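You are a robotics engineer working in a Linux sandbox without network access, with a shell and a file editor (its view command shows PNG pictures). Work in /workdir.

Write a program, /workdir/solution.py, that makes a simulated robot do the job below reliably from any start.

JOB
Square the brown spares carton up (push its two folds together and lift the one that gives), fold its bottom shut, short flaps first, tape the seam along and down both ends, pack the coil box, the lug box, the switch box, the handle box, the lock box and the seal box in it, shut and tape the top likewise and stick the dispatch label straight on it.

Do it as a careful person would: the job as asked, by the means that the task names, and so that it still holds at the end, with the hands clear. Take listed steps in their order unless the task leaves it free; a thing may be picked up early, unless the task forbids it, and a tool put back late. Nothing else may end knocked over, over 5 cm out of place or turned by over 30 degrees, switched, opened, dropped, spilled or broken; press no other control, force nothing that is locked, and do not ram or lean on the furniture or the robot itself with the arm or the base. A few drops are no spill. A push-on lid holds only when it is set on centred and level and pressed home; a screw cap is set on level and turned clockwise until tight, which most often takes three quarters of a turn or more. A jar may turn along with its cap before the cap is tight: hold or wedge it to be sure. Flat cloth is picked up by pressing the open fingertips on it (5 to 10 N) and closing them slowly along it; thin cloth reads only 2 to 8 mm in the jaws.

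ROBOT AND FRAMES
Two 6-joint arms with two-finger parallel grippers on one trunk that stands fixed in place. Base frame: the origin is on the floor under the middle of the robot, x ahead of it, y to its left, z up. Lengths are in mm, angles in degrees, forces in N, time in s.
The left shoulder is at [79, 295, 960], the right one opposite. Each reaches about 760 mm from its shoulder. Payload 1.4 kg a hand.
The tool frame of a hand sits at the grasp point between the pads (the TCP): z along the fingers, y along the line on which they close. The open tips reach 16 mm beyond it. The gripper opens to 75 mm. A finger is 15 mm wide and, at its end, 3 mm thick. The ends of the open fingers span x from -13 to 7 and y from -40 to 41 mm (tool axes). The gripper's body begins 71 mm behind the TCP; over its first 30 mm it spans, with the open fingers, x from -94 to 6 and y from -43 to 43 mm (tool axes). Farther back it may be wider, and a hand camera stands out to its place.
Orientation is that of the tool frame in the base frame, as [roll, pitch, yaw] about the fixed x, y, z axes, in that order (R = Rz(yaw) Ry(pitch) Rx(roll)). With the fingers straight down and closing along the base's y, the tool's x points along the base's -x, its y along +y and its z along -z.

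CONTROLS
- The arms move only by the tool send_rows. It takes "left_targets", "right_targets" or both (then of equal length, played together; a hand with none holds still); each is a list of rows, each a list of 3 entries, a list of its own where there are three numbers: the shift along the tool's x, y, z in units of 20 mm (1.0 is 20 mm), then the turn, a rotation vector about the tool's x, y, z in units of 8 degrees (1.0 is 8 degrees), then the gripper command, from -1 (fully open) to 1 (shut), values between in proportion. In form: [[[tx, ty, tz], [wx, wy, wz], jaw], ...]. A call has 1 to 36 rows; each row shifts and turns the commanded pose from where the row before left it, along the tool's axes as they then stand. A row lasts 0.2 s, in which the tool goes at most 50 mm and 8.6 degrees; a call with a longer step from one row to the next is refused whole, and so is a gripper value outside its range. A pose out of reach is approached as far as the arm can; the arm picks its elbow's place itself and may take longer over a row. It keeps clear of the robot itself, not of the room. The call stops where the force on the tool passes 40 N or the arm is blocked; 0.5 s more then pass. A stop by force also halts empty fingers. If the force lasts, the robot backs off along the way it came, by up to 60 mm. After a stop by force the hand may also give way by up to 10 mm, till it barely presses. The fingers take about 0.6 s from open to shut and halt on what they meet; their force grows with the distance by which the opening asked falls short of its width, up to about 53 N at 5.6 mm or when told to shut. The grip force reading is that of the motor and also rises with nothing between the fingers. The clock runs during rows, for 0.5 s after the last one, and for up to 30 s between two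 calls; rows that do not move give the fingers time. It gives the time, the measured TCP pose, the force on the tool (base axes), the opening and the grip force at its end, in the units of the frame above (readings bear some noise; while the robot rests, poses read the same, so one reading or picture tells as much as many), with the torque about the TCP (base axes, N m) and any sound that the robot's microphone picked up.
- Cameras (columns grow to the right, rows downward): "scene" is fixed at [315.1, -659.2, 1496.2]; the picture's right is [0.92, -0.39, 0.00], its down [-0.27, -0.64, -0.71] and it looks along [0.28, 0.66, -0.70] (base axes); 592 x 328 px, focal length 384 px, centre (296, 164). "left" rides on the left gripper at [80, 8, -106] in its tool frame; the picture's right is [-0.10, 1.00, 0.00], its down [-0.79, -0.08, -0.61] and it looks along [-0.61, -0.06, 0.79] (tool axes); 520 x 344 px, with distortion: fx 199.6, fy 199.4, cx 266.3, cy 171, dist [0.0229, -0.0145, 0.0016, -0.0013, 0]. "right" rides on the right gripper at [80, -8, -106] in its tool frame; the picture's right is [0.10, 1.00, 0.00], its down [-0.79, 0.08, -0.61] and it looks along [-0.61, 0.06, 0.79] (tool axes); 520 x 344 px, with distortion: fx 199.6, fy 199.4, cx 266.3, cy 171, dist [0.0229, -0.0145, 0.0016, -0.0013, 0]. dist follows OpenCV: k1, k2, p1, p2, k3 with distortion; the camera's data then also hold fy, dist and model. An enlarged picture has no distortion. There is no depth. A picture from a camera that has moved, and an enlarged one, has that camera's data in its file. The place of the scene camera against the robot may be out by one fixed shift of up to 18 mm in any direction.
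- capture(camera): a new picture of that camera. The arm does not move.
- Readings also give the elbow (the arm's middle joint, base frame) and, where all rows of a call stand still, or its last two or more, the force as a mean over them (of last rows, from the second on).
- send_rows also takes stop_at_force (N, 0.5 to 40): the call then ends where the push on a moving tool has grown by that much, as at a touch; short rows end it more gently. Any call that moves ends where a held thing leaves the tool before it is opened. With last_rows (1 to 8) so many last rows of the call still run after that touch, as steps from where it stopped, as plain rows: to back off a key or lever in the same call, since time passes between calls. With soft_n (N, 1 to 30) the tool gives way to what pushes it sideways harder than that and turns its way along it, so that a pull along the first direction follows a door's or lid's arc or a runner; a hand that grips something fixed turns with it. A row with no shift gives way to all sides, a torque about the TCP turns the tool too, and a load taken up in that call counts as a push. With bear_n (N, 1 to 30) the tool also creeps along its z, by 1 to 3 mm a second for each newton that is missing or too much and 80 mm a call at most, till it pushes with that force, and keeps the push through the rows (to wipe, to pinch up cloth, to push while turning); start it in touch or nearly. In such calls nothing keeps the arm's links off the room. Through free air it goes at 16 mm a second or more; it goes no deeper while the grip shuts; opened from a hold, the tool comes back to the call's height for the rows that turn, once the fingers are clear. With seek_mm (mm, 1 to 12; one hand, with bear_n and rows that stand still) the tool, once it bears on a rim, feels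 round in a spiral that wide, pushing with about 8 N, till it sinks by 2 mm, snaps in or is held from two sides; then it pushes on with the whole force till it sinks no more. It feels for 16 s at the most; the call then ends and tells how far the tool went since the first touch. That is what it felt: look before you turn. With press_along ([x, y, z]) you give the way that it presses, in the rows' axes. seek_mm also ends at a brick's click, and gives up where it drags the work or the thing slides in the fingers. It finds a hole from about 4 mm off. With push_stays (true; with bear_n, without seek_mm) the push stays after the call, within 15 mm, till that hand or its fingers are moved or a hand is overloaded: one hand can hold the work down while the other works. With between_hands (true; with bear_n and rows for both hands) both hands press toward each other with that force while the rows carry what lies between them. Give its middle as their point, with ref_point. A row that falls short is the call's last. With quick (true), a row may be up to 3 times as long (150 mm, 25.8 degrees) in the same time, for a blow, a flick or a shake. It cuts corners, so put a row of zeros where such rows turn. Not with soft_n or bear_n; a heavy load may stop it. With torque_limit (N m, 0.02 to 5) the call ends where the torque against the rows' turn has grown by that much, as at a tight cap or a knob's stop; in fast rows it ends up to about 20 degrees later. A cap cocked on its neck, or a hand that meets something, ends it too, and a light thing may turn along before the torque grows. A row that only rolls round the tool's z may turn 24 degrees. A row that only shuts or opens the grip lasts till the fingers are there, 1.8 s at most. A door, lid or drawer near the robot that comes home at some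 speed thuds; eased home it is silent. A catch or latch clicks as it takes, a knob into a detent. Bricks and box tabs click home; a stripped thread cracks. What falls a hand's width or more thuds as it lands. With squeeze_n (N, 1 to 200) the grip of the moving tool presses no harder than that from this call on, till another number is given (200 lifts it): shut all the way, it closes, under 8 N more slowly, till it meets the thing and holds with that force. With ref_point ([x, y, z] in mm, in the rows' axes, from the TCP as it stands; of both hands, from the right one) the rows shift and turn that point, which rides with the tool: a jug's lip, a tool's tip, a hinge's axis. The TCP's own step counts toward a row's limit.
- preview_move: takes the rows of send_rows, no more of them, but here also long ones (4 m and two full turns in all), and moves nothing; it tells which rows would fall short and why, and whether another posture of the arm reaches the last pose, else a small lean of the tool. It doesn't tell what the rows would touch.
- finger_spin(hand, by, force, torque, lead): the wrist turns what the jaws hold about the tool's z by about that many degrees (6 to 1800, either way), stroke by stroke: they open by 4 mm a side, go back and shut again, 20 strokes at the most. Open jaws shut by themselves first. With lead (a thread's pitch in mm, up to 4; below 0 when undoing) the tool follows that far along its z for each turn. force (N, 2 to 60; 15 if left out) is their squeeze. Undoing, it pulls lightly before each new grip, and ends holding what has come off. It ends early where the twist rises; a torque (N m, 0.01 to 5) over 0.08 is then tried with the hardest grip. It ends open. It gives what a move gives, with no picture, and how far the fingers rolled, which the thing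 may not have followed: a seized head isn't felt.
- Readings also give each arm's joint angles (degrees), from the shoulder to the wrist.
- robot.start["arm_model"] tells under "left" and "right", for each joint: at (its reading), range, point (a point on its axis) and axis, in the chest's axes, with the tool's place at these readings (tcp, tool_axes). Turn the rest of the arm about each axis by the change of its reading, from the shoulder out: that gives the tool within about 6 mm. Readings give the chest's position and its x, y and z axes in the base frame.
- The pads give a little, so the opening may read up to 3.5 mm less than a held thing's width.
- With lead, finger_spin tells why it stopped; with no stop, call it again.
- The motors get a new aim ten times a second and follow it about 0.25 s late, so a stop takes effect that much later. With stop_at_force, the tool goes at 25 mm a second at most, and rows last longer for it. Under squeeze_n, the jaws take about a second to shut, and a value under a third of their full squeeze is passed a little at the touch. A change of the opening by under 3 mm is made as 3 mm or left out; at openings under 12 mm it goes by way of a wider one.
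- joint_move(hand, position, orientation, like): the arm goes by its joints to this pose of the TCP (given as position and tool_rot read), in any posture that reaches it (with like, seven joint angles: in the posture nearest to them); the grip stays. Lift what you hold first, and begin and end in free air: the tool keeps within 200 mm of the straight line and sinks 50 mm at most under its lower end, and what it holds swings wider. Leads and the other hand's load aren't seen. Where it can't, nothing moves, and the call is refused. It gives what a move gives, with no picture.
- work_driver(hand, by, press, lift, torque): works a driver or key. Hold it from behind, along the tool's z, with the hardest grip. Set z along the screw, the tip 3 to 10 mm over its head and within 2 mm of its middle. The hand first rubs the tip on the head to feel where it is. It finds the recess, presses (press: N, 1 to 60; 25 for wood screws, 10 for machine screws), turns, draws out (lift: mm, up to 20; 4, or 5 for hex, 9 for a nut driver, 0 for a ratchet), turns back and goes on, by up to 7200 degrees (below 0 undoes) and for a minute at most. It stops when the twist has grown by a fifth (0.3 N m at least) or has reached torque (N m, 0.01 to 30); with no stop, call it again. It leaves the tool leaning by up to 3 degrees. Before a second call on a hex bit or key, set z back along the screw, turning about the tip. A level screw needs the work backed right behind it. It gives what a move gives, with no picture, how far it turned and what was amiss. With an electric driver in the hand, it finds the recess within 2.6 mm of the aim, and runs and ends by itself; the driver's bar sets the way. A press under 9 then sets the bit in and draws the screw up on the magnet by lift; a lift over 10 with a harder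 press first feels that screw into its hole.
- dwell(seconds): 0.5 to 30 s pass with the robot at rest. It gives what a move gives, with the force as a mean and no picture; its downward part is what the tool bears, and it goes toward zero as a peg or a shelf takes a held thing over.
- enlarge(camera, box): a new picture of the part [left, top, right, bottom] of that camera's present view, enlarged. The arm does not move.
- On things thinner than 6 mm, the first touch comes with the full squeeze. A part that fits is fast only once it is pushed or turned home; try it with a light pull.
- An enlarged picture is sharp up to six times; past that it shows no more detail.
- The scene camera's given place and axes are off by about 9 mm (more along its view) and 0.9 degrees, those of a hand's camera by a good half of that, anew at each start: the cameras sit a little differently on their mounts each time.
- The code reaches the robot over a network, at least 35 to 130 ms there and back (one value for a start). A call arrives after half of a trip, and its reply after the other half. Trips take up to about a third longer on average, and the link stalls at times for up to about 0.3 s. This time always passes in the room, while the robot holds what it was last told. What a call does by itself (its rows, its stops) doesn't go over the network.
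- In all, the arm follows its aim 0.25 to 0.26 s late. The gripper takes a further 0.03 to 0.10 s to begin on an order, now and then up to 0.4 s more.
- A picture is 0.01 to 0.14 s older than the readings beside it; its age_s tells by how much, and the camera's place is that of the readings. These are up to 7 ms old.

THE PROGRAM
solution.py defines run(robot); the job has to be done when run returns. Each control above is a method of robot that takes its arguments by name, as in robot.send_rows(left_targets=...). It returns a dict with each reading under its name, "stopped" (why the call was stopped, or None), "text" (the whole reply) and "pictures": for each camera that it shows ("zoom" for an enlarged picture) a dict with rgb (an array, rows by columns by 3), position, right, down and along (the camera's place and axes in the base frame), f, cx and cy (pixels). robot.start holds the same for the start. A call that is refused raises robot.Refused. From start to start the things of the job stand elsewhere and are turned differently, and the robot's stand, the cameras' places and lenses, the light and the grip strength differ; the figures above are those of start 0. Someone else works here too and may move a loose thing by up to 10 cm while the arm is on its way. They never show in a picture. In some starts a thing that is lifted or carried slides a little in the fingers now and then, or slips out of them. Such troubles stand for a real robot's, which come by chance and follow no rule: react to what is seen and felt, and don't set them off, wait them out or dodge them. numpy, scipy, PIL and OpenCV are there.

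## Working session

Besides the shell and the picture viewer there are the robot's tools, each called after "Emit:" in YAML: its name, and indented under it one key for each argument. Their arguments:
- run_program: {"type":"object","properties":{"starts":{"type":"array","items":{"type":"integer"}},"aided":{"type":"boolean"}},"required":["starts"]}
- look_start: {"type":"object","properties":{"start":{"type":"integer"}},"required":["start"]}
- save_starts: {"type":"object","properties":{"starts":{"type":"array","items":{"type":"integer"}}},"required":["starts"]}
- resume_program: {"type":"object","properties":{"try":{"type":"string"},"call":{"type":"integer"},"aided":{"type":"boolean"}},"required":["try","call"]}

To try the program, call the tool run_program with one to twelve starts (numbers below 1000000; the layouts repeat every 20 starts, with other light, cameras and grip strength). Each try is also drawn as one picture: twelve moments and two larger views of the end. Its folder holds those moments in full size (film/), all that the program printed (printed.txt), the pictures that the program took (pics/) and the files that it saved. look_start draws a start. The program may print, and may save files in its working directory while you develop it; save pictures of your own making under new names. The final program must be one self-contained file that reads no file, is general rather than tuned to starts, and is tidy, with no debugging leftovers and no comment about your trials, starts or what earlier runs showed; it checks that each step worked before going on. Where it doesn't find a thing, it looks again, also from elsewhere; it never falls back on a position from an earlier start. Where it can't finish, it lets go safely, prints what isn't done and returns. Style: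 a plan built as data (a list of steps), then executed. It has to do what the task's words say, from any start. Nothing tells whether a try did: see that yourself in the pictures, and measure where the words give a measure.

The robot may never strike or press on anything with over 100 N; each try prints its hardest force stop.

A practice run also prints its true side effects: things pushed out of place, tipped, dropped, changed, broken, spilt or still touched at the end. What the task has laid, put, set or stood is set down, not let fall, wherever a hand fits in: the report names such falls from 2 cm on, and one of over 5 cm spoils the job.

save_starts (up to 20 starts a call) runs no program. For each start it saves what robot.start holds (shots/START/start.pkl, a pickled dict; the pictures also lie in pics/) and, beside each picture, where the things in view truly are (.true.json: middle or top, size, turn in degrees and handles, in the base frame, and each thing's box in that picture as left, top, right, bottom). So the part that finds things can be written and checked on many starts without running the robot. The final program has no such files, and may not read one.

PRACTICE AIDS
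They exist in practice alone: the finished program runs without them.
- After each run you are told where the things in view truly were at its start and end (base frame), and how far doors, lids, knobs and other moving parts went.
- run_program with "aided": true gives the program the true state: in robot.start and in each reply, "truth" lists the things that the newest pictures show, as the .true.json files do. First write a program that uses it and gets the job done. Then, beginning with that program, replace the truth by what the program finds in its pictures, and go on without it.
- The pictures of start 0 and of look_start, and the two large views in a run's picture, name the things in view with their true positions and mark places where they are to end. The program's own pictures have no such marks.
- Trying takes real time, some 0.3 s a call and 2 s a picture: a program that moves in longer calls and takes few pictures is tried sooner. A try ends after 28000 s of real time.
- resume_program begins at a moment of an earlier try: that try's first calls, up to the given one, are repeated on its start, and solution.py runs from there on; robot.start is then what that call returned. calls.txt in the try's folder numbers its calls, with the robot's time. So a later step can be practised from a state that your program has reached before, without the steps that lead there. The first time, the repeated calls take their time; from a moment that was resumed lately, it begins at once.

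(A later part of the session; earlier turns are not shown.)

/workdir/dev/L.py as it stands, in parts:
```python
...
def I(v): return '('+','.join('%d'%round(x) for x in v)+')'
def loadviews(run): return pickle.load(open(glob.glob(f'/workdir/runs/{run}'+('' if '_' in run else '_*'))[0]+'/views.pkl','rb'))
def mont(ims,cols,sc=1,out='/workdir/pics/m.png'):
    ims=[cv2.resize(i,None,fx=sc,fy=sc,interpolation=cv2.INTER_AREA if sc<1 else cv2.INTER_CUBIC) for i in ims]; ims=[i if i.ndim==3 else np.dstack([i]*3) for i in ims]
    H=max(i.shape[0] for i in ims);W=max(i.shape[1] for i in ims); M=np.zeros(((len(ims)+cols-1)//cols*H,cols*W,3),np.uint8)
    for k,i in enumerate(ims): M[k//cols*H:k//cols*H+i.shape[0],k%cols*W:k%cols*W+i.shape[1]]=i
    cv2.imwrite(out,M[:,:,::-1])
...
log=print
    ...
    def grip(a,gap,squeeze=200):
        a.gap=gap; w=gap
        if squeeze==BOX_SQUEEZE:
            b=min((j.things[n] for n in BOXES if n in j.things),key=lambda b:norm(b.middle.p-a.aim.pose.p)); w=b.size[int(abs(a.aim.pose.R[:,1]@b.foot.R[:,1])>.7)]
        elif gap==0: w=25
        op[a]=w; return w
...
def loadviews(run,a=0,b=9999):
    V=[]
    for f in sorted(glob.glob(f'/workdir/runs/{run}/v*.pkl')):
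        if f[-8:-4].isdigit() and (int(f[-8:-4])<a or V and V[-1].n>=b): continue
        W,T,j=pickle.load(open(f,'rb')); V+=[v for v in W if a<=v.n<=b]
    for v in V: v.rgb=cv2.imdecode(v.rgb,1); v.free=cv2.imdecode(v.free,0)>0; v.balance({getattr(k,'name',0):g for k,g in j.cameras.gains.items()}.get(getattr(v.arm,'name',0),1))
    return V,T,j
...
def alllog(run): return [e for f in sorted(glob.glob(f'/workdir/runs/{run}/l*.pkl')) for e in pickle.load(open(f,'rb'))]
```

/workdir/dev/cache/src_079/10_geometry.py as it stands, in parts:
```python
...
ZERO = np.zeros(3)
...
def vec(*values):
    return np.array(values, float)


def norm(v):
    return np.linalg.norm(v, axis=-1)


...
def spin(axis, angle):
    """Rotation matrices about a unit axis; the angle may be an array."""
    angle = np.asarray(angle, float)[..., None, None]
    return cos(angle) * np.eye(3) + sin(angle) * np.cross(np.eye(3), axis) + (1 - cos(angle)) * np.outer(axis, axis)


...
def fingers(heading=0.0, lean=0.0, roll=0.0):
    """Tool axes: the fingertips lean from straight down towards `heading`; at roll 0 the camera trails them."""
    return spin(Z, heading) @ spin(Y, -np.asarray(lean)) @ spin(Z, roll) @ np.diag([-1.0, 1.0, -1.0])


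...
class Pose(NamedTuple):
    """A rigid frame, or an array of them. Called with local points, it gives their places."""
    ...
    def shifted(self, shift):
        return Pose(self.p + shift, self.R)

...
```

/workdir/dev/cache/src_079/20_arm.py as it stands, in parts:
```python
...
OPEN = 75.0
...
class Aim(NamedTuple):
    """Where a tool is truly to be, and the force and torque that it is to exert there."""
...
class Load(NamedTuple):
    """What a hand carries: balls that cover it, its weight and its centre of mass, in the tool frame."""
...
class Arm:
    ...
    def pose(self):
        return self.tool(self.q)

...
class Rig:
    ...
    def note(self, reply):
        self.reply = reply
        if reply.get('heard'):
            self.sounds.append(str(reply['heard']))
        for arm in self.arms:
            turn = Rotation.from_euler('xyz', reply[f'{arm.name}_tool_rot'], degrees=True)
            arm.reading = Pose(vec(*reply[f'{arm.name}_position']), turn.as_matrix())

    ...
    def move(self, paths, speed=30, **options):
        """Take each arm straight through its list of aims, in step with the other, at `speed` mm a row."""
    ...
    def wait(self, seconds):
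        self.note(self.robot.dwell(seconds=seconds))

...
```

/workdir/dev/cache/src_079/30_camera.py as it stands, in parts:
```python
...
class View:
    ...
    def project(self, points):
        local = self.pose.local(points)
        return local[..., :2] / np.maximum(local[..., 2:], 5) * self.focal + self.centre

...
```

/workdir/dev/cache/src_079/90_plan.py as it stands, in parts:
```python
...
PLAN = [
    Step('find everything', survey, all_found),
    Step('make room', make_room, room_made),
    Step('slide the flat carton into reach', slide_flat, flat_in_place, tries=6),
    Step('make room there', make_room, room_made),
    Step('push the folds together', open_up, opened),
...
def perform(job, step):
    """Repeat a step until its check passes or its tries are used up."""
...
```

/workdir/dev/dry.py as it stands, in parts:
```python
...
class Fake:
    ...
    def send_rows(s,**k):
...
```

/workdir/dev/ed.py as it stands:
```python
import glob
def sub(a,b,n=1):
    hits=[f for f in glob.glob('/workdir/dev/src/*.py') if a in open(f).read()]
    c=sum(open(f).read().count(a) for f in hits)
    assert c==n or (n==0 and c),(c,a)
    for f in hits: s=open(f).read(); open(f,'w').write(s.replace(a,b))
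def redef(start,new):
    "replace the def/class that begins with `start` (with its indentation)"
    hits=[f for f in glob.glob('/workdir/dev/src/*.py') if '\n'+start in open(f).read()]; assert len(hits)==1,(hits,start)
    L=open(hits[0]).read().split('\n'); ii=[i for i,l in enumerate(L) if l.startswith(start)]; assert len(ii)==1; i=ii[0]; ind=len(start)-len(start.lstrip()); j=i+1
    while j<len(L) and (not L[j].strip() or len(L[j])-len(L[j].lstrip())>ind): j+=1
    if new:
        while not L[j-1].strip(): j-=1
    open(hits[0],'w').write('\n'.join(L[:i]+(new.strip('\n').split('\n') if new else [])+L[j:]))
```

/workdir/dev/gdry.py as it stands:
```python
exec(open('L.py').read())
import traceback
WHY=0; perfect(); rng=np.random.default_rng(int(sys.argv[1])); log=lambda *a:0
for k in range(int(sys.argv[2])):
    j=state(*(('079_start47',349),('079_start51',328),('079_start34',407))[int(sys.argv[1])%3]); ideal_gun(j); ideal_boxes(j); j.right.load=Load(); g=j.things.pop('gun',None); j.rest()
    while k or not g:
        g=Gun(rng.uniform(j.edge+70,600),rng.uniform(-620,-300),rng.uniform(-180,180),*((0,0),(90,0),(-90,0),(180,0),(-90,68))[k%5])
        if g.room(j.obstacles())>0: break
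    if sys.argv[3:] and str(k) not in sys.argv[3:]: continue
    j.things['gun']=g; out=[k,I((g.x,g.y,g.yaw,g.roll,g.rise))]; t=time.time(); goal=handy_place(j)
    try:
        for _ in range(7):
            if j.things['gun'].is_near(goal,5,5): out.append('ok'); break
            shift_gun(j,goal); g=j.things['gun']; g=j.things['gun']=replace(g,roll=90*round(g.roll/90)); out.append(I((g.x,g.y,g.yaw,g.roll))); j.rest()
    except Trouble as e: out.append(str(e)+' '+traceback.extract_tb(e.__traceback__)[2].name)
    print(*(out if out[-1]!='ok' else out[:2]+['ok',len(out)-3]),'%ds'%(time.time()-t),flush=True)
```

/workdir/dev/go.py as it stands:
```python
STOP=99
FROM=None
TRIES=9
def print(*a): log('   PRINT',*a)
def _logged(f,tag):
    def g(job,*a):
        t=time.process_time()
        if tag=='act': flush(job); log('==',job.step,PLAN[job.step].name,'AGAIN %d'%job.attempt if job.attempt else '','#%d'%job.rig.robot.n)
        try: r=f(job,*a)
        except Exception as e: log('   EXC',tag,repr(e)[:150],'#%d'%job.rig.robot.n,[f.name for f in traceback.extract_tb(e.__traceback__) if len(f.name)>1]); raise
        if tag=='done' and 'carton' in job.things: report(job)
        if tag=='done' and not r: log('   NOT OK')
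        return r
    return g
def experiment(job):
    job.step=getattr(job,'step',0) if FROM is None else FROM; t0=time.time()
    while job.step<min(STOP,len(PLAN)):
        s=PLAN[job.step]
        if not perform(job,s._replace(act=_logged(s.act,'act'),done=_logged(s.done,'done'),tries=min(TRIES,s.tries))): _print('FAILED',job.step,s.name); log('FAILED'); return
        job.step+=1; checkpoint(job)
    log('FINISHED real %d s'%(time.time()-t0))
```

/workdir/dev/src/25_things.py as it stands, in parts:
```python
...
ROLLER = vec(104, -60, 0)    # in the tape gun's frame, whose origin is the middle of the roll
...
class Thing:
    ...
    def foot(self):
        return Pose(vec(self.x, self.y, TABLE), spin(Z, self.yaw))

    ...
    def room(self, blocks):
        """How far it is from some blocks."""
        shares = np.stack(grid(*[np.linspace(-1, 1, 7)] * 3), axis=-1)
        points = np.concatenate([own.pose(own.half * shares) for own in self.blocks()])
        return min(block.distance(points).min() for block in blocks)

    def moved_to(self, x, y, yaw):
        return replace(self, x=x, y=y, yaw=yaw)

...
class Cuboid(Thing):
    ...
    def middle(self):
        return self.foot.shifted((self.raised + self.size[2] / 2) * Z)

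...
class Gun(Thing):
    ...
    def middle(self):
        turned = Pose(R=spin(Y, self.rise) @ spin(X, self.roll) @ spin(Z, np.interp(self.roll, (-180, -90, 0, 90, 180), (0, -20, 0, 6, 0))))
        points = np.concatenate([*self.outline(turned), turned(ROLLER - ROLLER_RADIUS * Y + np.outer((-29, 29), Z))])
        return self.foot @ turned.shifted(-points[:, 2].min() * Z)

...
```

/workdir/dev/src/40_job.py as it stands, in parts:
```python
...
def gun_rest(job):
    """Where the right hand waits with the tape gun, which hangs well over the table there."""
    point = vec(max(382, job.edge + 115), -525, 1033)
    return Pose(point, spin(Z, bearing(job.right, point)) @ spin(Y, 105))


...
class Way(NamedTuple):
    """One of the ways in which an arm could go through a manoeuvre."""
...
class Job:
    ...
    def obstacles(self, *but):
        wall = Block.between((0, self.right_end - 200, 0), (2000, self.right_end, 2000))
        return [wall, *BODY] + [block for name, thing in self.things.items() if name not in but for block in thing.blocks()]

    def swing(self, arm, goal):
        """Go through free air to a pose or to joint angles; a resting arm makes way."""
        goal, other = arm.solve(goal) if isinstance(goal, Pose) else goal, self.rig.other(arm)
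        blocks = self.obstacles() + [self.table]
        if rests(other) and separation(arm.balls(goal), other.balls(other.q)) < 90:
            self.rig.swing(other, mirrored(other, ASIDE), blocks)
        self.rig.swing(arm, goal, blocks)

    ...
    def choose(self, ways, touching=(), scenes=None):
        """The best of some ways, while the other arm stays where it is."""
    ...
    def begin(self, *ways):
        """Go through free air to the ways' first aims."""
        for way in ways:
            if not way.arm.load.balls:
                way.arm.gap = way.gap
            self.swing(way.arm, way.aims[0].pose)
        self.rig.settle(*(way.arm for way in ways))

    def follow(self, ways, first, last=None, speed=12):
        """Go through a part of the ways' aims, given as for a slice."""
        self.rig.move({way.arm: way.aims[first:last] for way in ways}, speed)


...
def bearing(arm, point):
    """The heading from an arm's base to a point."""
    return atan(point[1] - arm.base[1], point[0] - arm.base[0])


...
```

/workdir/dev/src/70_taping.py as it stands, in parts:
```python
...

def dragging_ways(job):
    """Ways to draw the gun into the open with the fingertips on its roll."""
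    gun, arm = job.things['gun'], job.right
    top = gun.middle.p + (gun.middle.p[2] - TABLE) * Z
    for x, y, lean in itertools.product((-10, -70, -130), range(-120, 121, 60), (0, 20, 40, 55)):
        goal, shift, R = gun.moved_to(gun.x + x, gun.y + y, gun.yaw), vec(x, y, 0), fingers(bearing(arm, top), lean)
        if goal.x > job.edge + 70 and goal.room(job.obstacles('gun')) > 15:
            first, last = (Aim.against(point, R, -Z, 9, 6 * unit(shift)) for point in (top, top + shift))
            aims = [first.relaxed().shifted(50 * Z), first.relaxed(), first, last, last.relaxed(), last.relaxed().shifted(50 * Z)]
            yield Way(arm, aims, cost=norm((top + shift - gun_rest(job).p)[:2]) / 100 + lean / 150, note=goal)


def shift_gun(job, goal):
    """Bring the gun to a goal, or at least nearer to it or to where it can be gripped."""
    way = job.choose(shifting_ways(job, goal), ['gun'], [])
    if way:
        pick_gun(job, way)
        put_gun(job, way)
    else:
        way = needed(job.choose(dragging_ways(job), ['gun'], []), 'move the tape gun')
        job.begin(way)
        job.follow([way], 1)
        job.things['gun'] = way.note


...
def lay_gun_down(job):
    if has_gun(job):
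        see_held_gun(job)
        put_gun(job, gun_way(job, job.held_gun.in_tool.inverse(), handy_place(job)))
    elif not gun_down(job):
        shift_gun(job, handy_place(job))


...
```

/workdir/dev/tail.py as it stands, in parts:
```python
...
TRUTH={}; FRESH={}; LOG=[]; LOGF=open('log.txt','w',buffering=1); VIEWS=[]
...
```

```bash
cd /workdir/dev; cat go.py > gx.py; cat >> gx.py <<'E'
def gun(tag,job):
    t=TRUTH['blue tape gun']; g=job.things.get('gun'); log('  ',tag,I((g.x,g.y,g.yaw,g.roll,g.rise)) if g else '','true',I(t['centre']),t['yaw'],t['tilt'],I(job.G(t['centre'])-g.middle((-37.5,-9.5,0))) if g else '')
_lg=locate_gun
def locate_gun(job): g=_lg(job); gun('located',job); return g
def experiment(job):
    job.step=10; s=PLAN[10]; s=s._replace(act=_logged(s.act,'act'),done=_logged(s.done,'done'))
    for k,(shift,R) in enumerate(((ZERO,spin(Z,0)),(vec(40,40,30),spin(X,25)),(vec(60,0,20),spin(X,-30)))):
        p=gun_rest(job); job.swing(job.right,Pose(p.p+shift,R@p.R))
        job.right.gap=OPEN; job.rig.robot.send_rows(right_targets=[[[0,0,0],[0,0,0],-1]]*5); job.right.load=Load(); job.rig.wait(1)
        job.rig.move({job.right:[job.right.aim.shifted(-60*job.right.pose.R[:,2]+40*Z)]}); job.rig.wait(1); gun('dropped',job)
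        if not perform(job,s): return
    lay_gun_down(job); locate_gun(job)
    way=job.choose([w for w in dragging_ways(job) if w.note.y>job.things['gun'].y+50],['gun'],[]); job.begin(way); job.follow([way],1); log(way.note); job.things['gun']=way.note; locate_gun(job)
E
python3 b.py gx 079_start51:328
```

```text
smoke ok send_rows
```

Emit:
resume_program:
  try: "079_start51"
  call: 328
  aided: true

```text
start 51: the program ran to its end; ended at 1003 s after 193 calls; force stops 0; side effects: none; picture: runs/080_start51/film.png
truly, at the start (base frame, mm): brown spares carton middle [515.0, -137.0, 742.0], turned -100.0 degrees; coil box middle [370.0, 344.0, 759.0], turned -166.0 degrees; brown spares carton inside top [471.0, -129.0, 818.0], turned -100.0 degrees; lug box middle [405.0, 119.0, 757.0], turned -59.0 degrees; switch box middle [307.0, 27.0, 755.0], turned -175.0 degrees; handle box middle [320.0, -107.0, 754.0], turned -141.0 degrees; lock box middle [565.0, 335.0, 753.0], turned 125.0 degrees; seal box middle [527.0, 257.0, 752.0], turned 76.0 degrees; dispatch label middle [566.0, 140.0, 815.0], turned -77.0 degrees; brown spares carton front bottom flap middle [427.0, -122.0, 742.0], turned to 0.0 degrees (shut 90.0, open 0.0); brown spares carton back bottom flap middle [402.0, -270.0, 751.0], turned to 0.0 degrees (shut 90.0, open 0.0); brown spares carton left bottom flap middle [437.0, -88.0, 748.0], turned to 0.0 degrees (shut 90.0, open 0.0); brown spares carton right bottom flap middle [400.0, -305.0, 744.0], turned to -0.0 degrees (shut 90.0, open 0.0); brown spares carton back wall middle [490.0, -284.0, 751.0], turned to 178.0 degrees (shut 90.0, open 0.0); brown spares carton left wall middle [521.0, -102.0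, 748.0], turned to 2.0 degrees (shut 90.0, open 0.0); brown spares carton right wall middle [484.0, -319.0, 744.0], turned to 2.0 degrees (shut 90.0, open 0.0)
truly, at the end (base frame, mm): brown spares carton middle [383.0, -210.0, 866.0], turned -34.0 degrees; coil box middle [370.0, 344.0, 759.0], turned -166.0 degrees; lug box middle [405.0, 119.0, 757.0], turned -59.0 degrees; switch box middle [296.0, 123.0, 755.0], turned -180.0 degrees; handle box middle [321.0, 226.0, 754.0], turned 180.0 degrees; lock box middle [565.0, 335.0, 753.0], turned 125.0 degrees; seal box middle [527.0, 257.0, 752.0], turned 76.0 degrees; dispatch label middle [566.0, 140.0, 815.0], turned -77.0 degrees; blue tape gun middle [523.0, -574.0, 769.0], turned 28.0 degrees; brown spares carton right wall middle [521.0, -211.0, 866.0], turned to 87.4 degrees (shut 90.0, open 0.0); brown spares carton right bottom flap middle [491.0, -188.0, 913.0], turned to 90.5 degrees (shut 90.0, open 0.0); brown spares carton front bottom flap middle [404.0, -179.0, 917.0], turned to 90.3 degrees (shut 90.0, open 0.0); brown spares carton right top flap middle [521.0, -211.0, 782.0], turned to -0.0 degrees (shut 90.0, open 0.0); brown spares carton front top flap middle [384.0, -209.0, 778.0], turned to 1.6 degrees (shut 90.0, open 0.0); brown spares carton left wall middle [336.0, -86.0, 866.0], turned to 87.4 degrees (shut 90.0, open 0.0); brown spares carton left bottom flap middle [367.0, -108.0, 912.0], turned to 92.4 degrees (shut 90.0, open 0.0)
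truly, parts that move: brown spares carton front bottom flap turns from 90 (shut) to 0 (open) degrees: 0 at the start, -1.9 to 90.4 on the way, 90.3 at the end; brown spares carton back bottom flap turns from 90 (shut) to 0 (open) degrees: 0 at the start, -1.9 to 90.3 on the way, 90.3 at the end; brown spares carton left bottom flap turns from 90 (shut) to 0 (open) degrees: 0 at the start, 0 to 152.2 on the way, 92.4 at the end; brown spares carton right bottom flap turns from 90 (shut) to 0 (open) degrees: -0 at the start, -0 to 147.4 on the way, 90.5 at the end; brown spares carton back wall turns from 90 (shut) to 0 (open) degrees: 178 at the start, 45 to 178 on the way, 92.6 at the end; brown spares carton left wall turns from 90 (shut) to 0 (open) degrees: 2 at the start, 2 to 102.4 on the way, 87.4 at the end; brown spares carton right wall turns from 90 (shut) to 0 (open) degrees: 2 at the start, 2 to 135 on the way, 87.4 at the end; brown spares carton right top flap turns from 90 (shut) to 0 (open) degrees: -0 at the start, -0 to -0 on the way, -0 at the end
```

```bash
cd /workdir/dev; grep -v "PRINT\|seen\|reset" ../runs/080*/log.txt | cut -c1-170
```

```text
   dropped  true (335,-598,789) 60.0 90 
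== 10 fetch the tape gun  #333
   located (344,-562,61,-90,0) true (335,-598,789) 60.0 90 (3,-1,0)
   located (491,-569,-70,0,0) true (477,-535,769) -71.0 0 (0,4,0)
   located (532,-541,32,0,0) true (515,-570,769) 32.0 0 (2,1,0)
  !! 402 781.5 {'heard': 'thud'}
   dropped  true (397,-600,789) 82.0 90 
== 10 fetch the tape gun  #405
   located (392,-559,82,-90,0) true (397,-600,789) 82.0 90 (3,-1,0)
   located (490,-554,-91,0,0) true (489,-514,769) -91.0 0 (0,4,0)
  !! 450 877.4 {'heard': 'thud, thud'}
   dropped  true (391,-632,769) 4.0 0 
== 10 fetch the tape gun  #453
   located (419,-621,4,0,0) true (391,-632,769) 4.0 0 (2,2,0)
   located (531,-540,33,0,0) true (514,-570,769) 32.0 0 (2,1,0)
   located (535,-540,33,0,0) true (518,-568,769) 32.0 0 (2,2,0)
Gun(x=np.float64(405.0), y=np.float64(-480.0), yaw=np.float64(33.0), roll=0, rise=0)
   located (541,-547,29,0,0) true (523,-574,769) 28.0 0 (3,1,0)
```

```bash
cd /workdir/dev; cat > y_.py <<'E'
exec(open('L.py').read())
for n,k,r,T in alllog('080_start51')[-12:]:
    if k=='send_rows': print(n,r['t'],I(r['right_position']),I(r['right_ft_force']),r['right_finger_gap'],T.get('blue tape gun',{}).get('centre'))
V,T,j=loadviews('080_start51'); g=j.things['gun']
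ims=[]
for v in [v for v in V if v.arm and 485<v.n][:20]:
    c=v.project(g.middle.p).astype(int)
    if (c>60).all() and c[0]<460 and c[1]<284: ims.append(v.rgb[c[1]-60:c[1]+60,c[0]-60:c[0]+60])
mont(ims[:4],4,2.2)
E
python3 y_.py
```

```text
511 984.7 (537,-540,857) (2,-1,-1) 0.0 [518.0, -568.0, 769.0]
512 985.5 (539,-540,860) (-1,1,1) 0.0 [518.0, -568.0, 769.0]
513 986.4 (540,-542,866) (0,-1,-1) 0.0 [518.0, -568.0, 769.0]
514 987.2 (542,-542,868) (0,0,0) 0.0 [518.0, -568.0, 769.0]
515 995.0 (395,-471,798) (0,0,0) 0.0 [523.0, -574.0, 769.0]
516 997.1 (412,-479,865) (1,0,0) 0.0 [523.0, -574.0, 769.0]
517 999.1 (308,-414,988) (0,-1,0) 0.0 [523.0, -574.0, 769.0]
519 1002.5 (471,-500,951) (-1,0,-1) 0.0 [523.0, -574.0, 769.0]
```

View /workdir/pics/m.png

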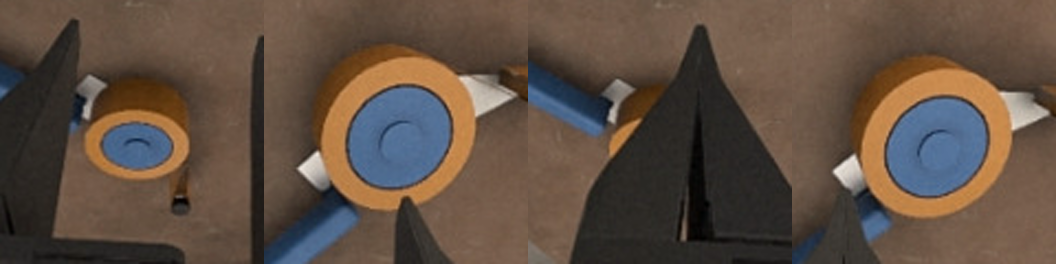

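```bash
cd /workdir/dev; cat > y_.py <<'E'
from ed import *
redef("def dragging_ways(",'''
def dragging_ways(job):
    """Ways to draw the gun into the open by its roller."""
    gun, arm = job.things['gun'], job.right
    roller = gun.middle(ROLLER) + 10 * Z
    for x, y, lean in itertools.product((-10, -70, -130), range(-120, 121, 60), (0, 20, 40)):
        goal, shift = gun.moved_to(gun.x + x, gun.y + y, gun.yaw), vec(x, y, 0)
        if min(goal.x, roller[0] + x + 40) > job.edge + 70 and goal.room(job.obstacles('gun')) > 15:
            first = Aim(Pose(roller, fingers(bearing(arm, roller), lean)))
            aims = [first.shifted(each) for each in (70 * Z, ZERO, shift, shift + 70 * Z)]
            yield Way(arm, aims, 50, norm((goal.foot.p - gun_rest(job).p)[:2]) / 100 + lean / 150, goal)
''')
sub('''        job.follow([way], 1)
        job.things['gun'] = way.note
''','''        for aim, gap in zip(way.aims[1:], (0, way.gap, way.gap)):
            job.rig.move({way.arm: [aim]}, 12)
            job.rig.grip(way.arm, gap, 20)
        job.things['gun'] = way.note
''')
E
python3 y_.py; python3 gdry.py 0 25 5 20; python3 gdry.py 1 25 0 23; python3 b.py go; cp -r src cache/src_081
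```

```text
5 (561,-609,83,0,0) ok 2 1s
20 (544,-546,-161,0,0) ok 2 1s
0 (460,-316,-128,0,0) ok 2 2s
23 (552,-600,117,180,0) ok 3 3s
smoke ok send_rows
```

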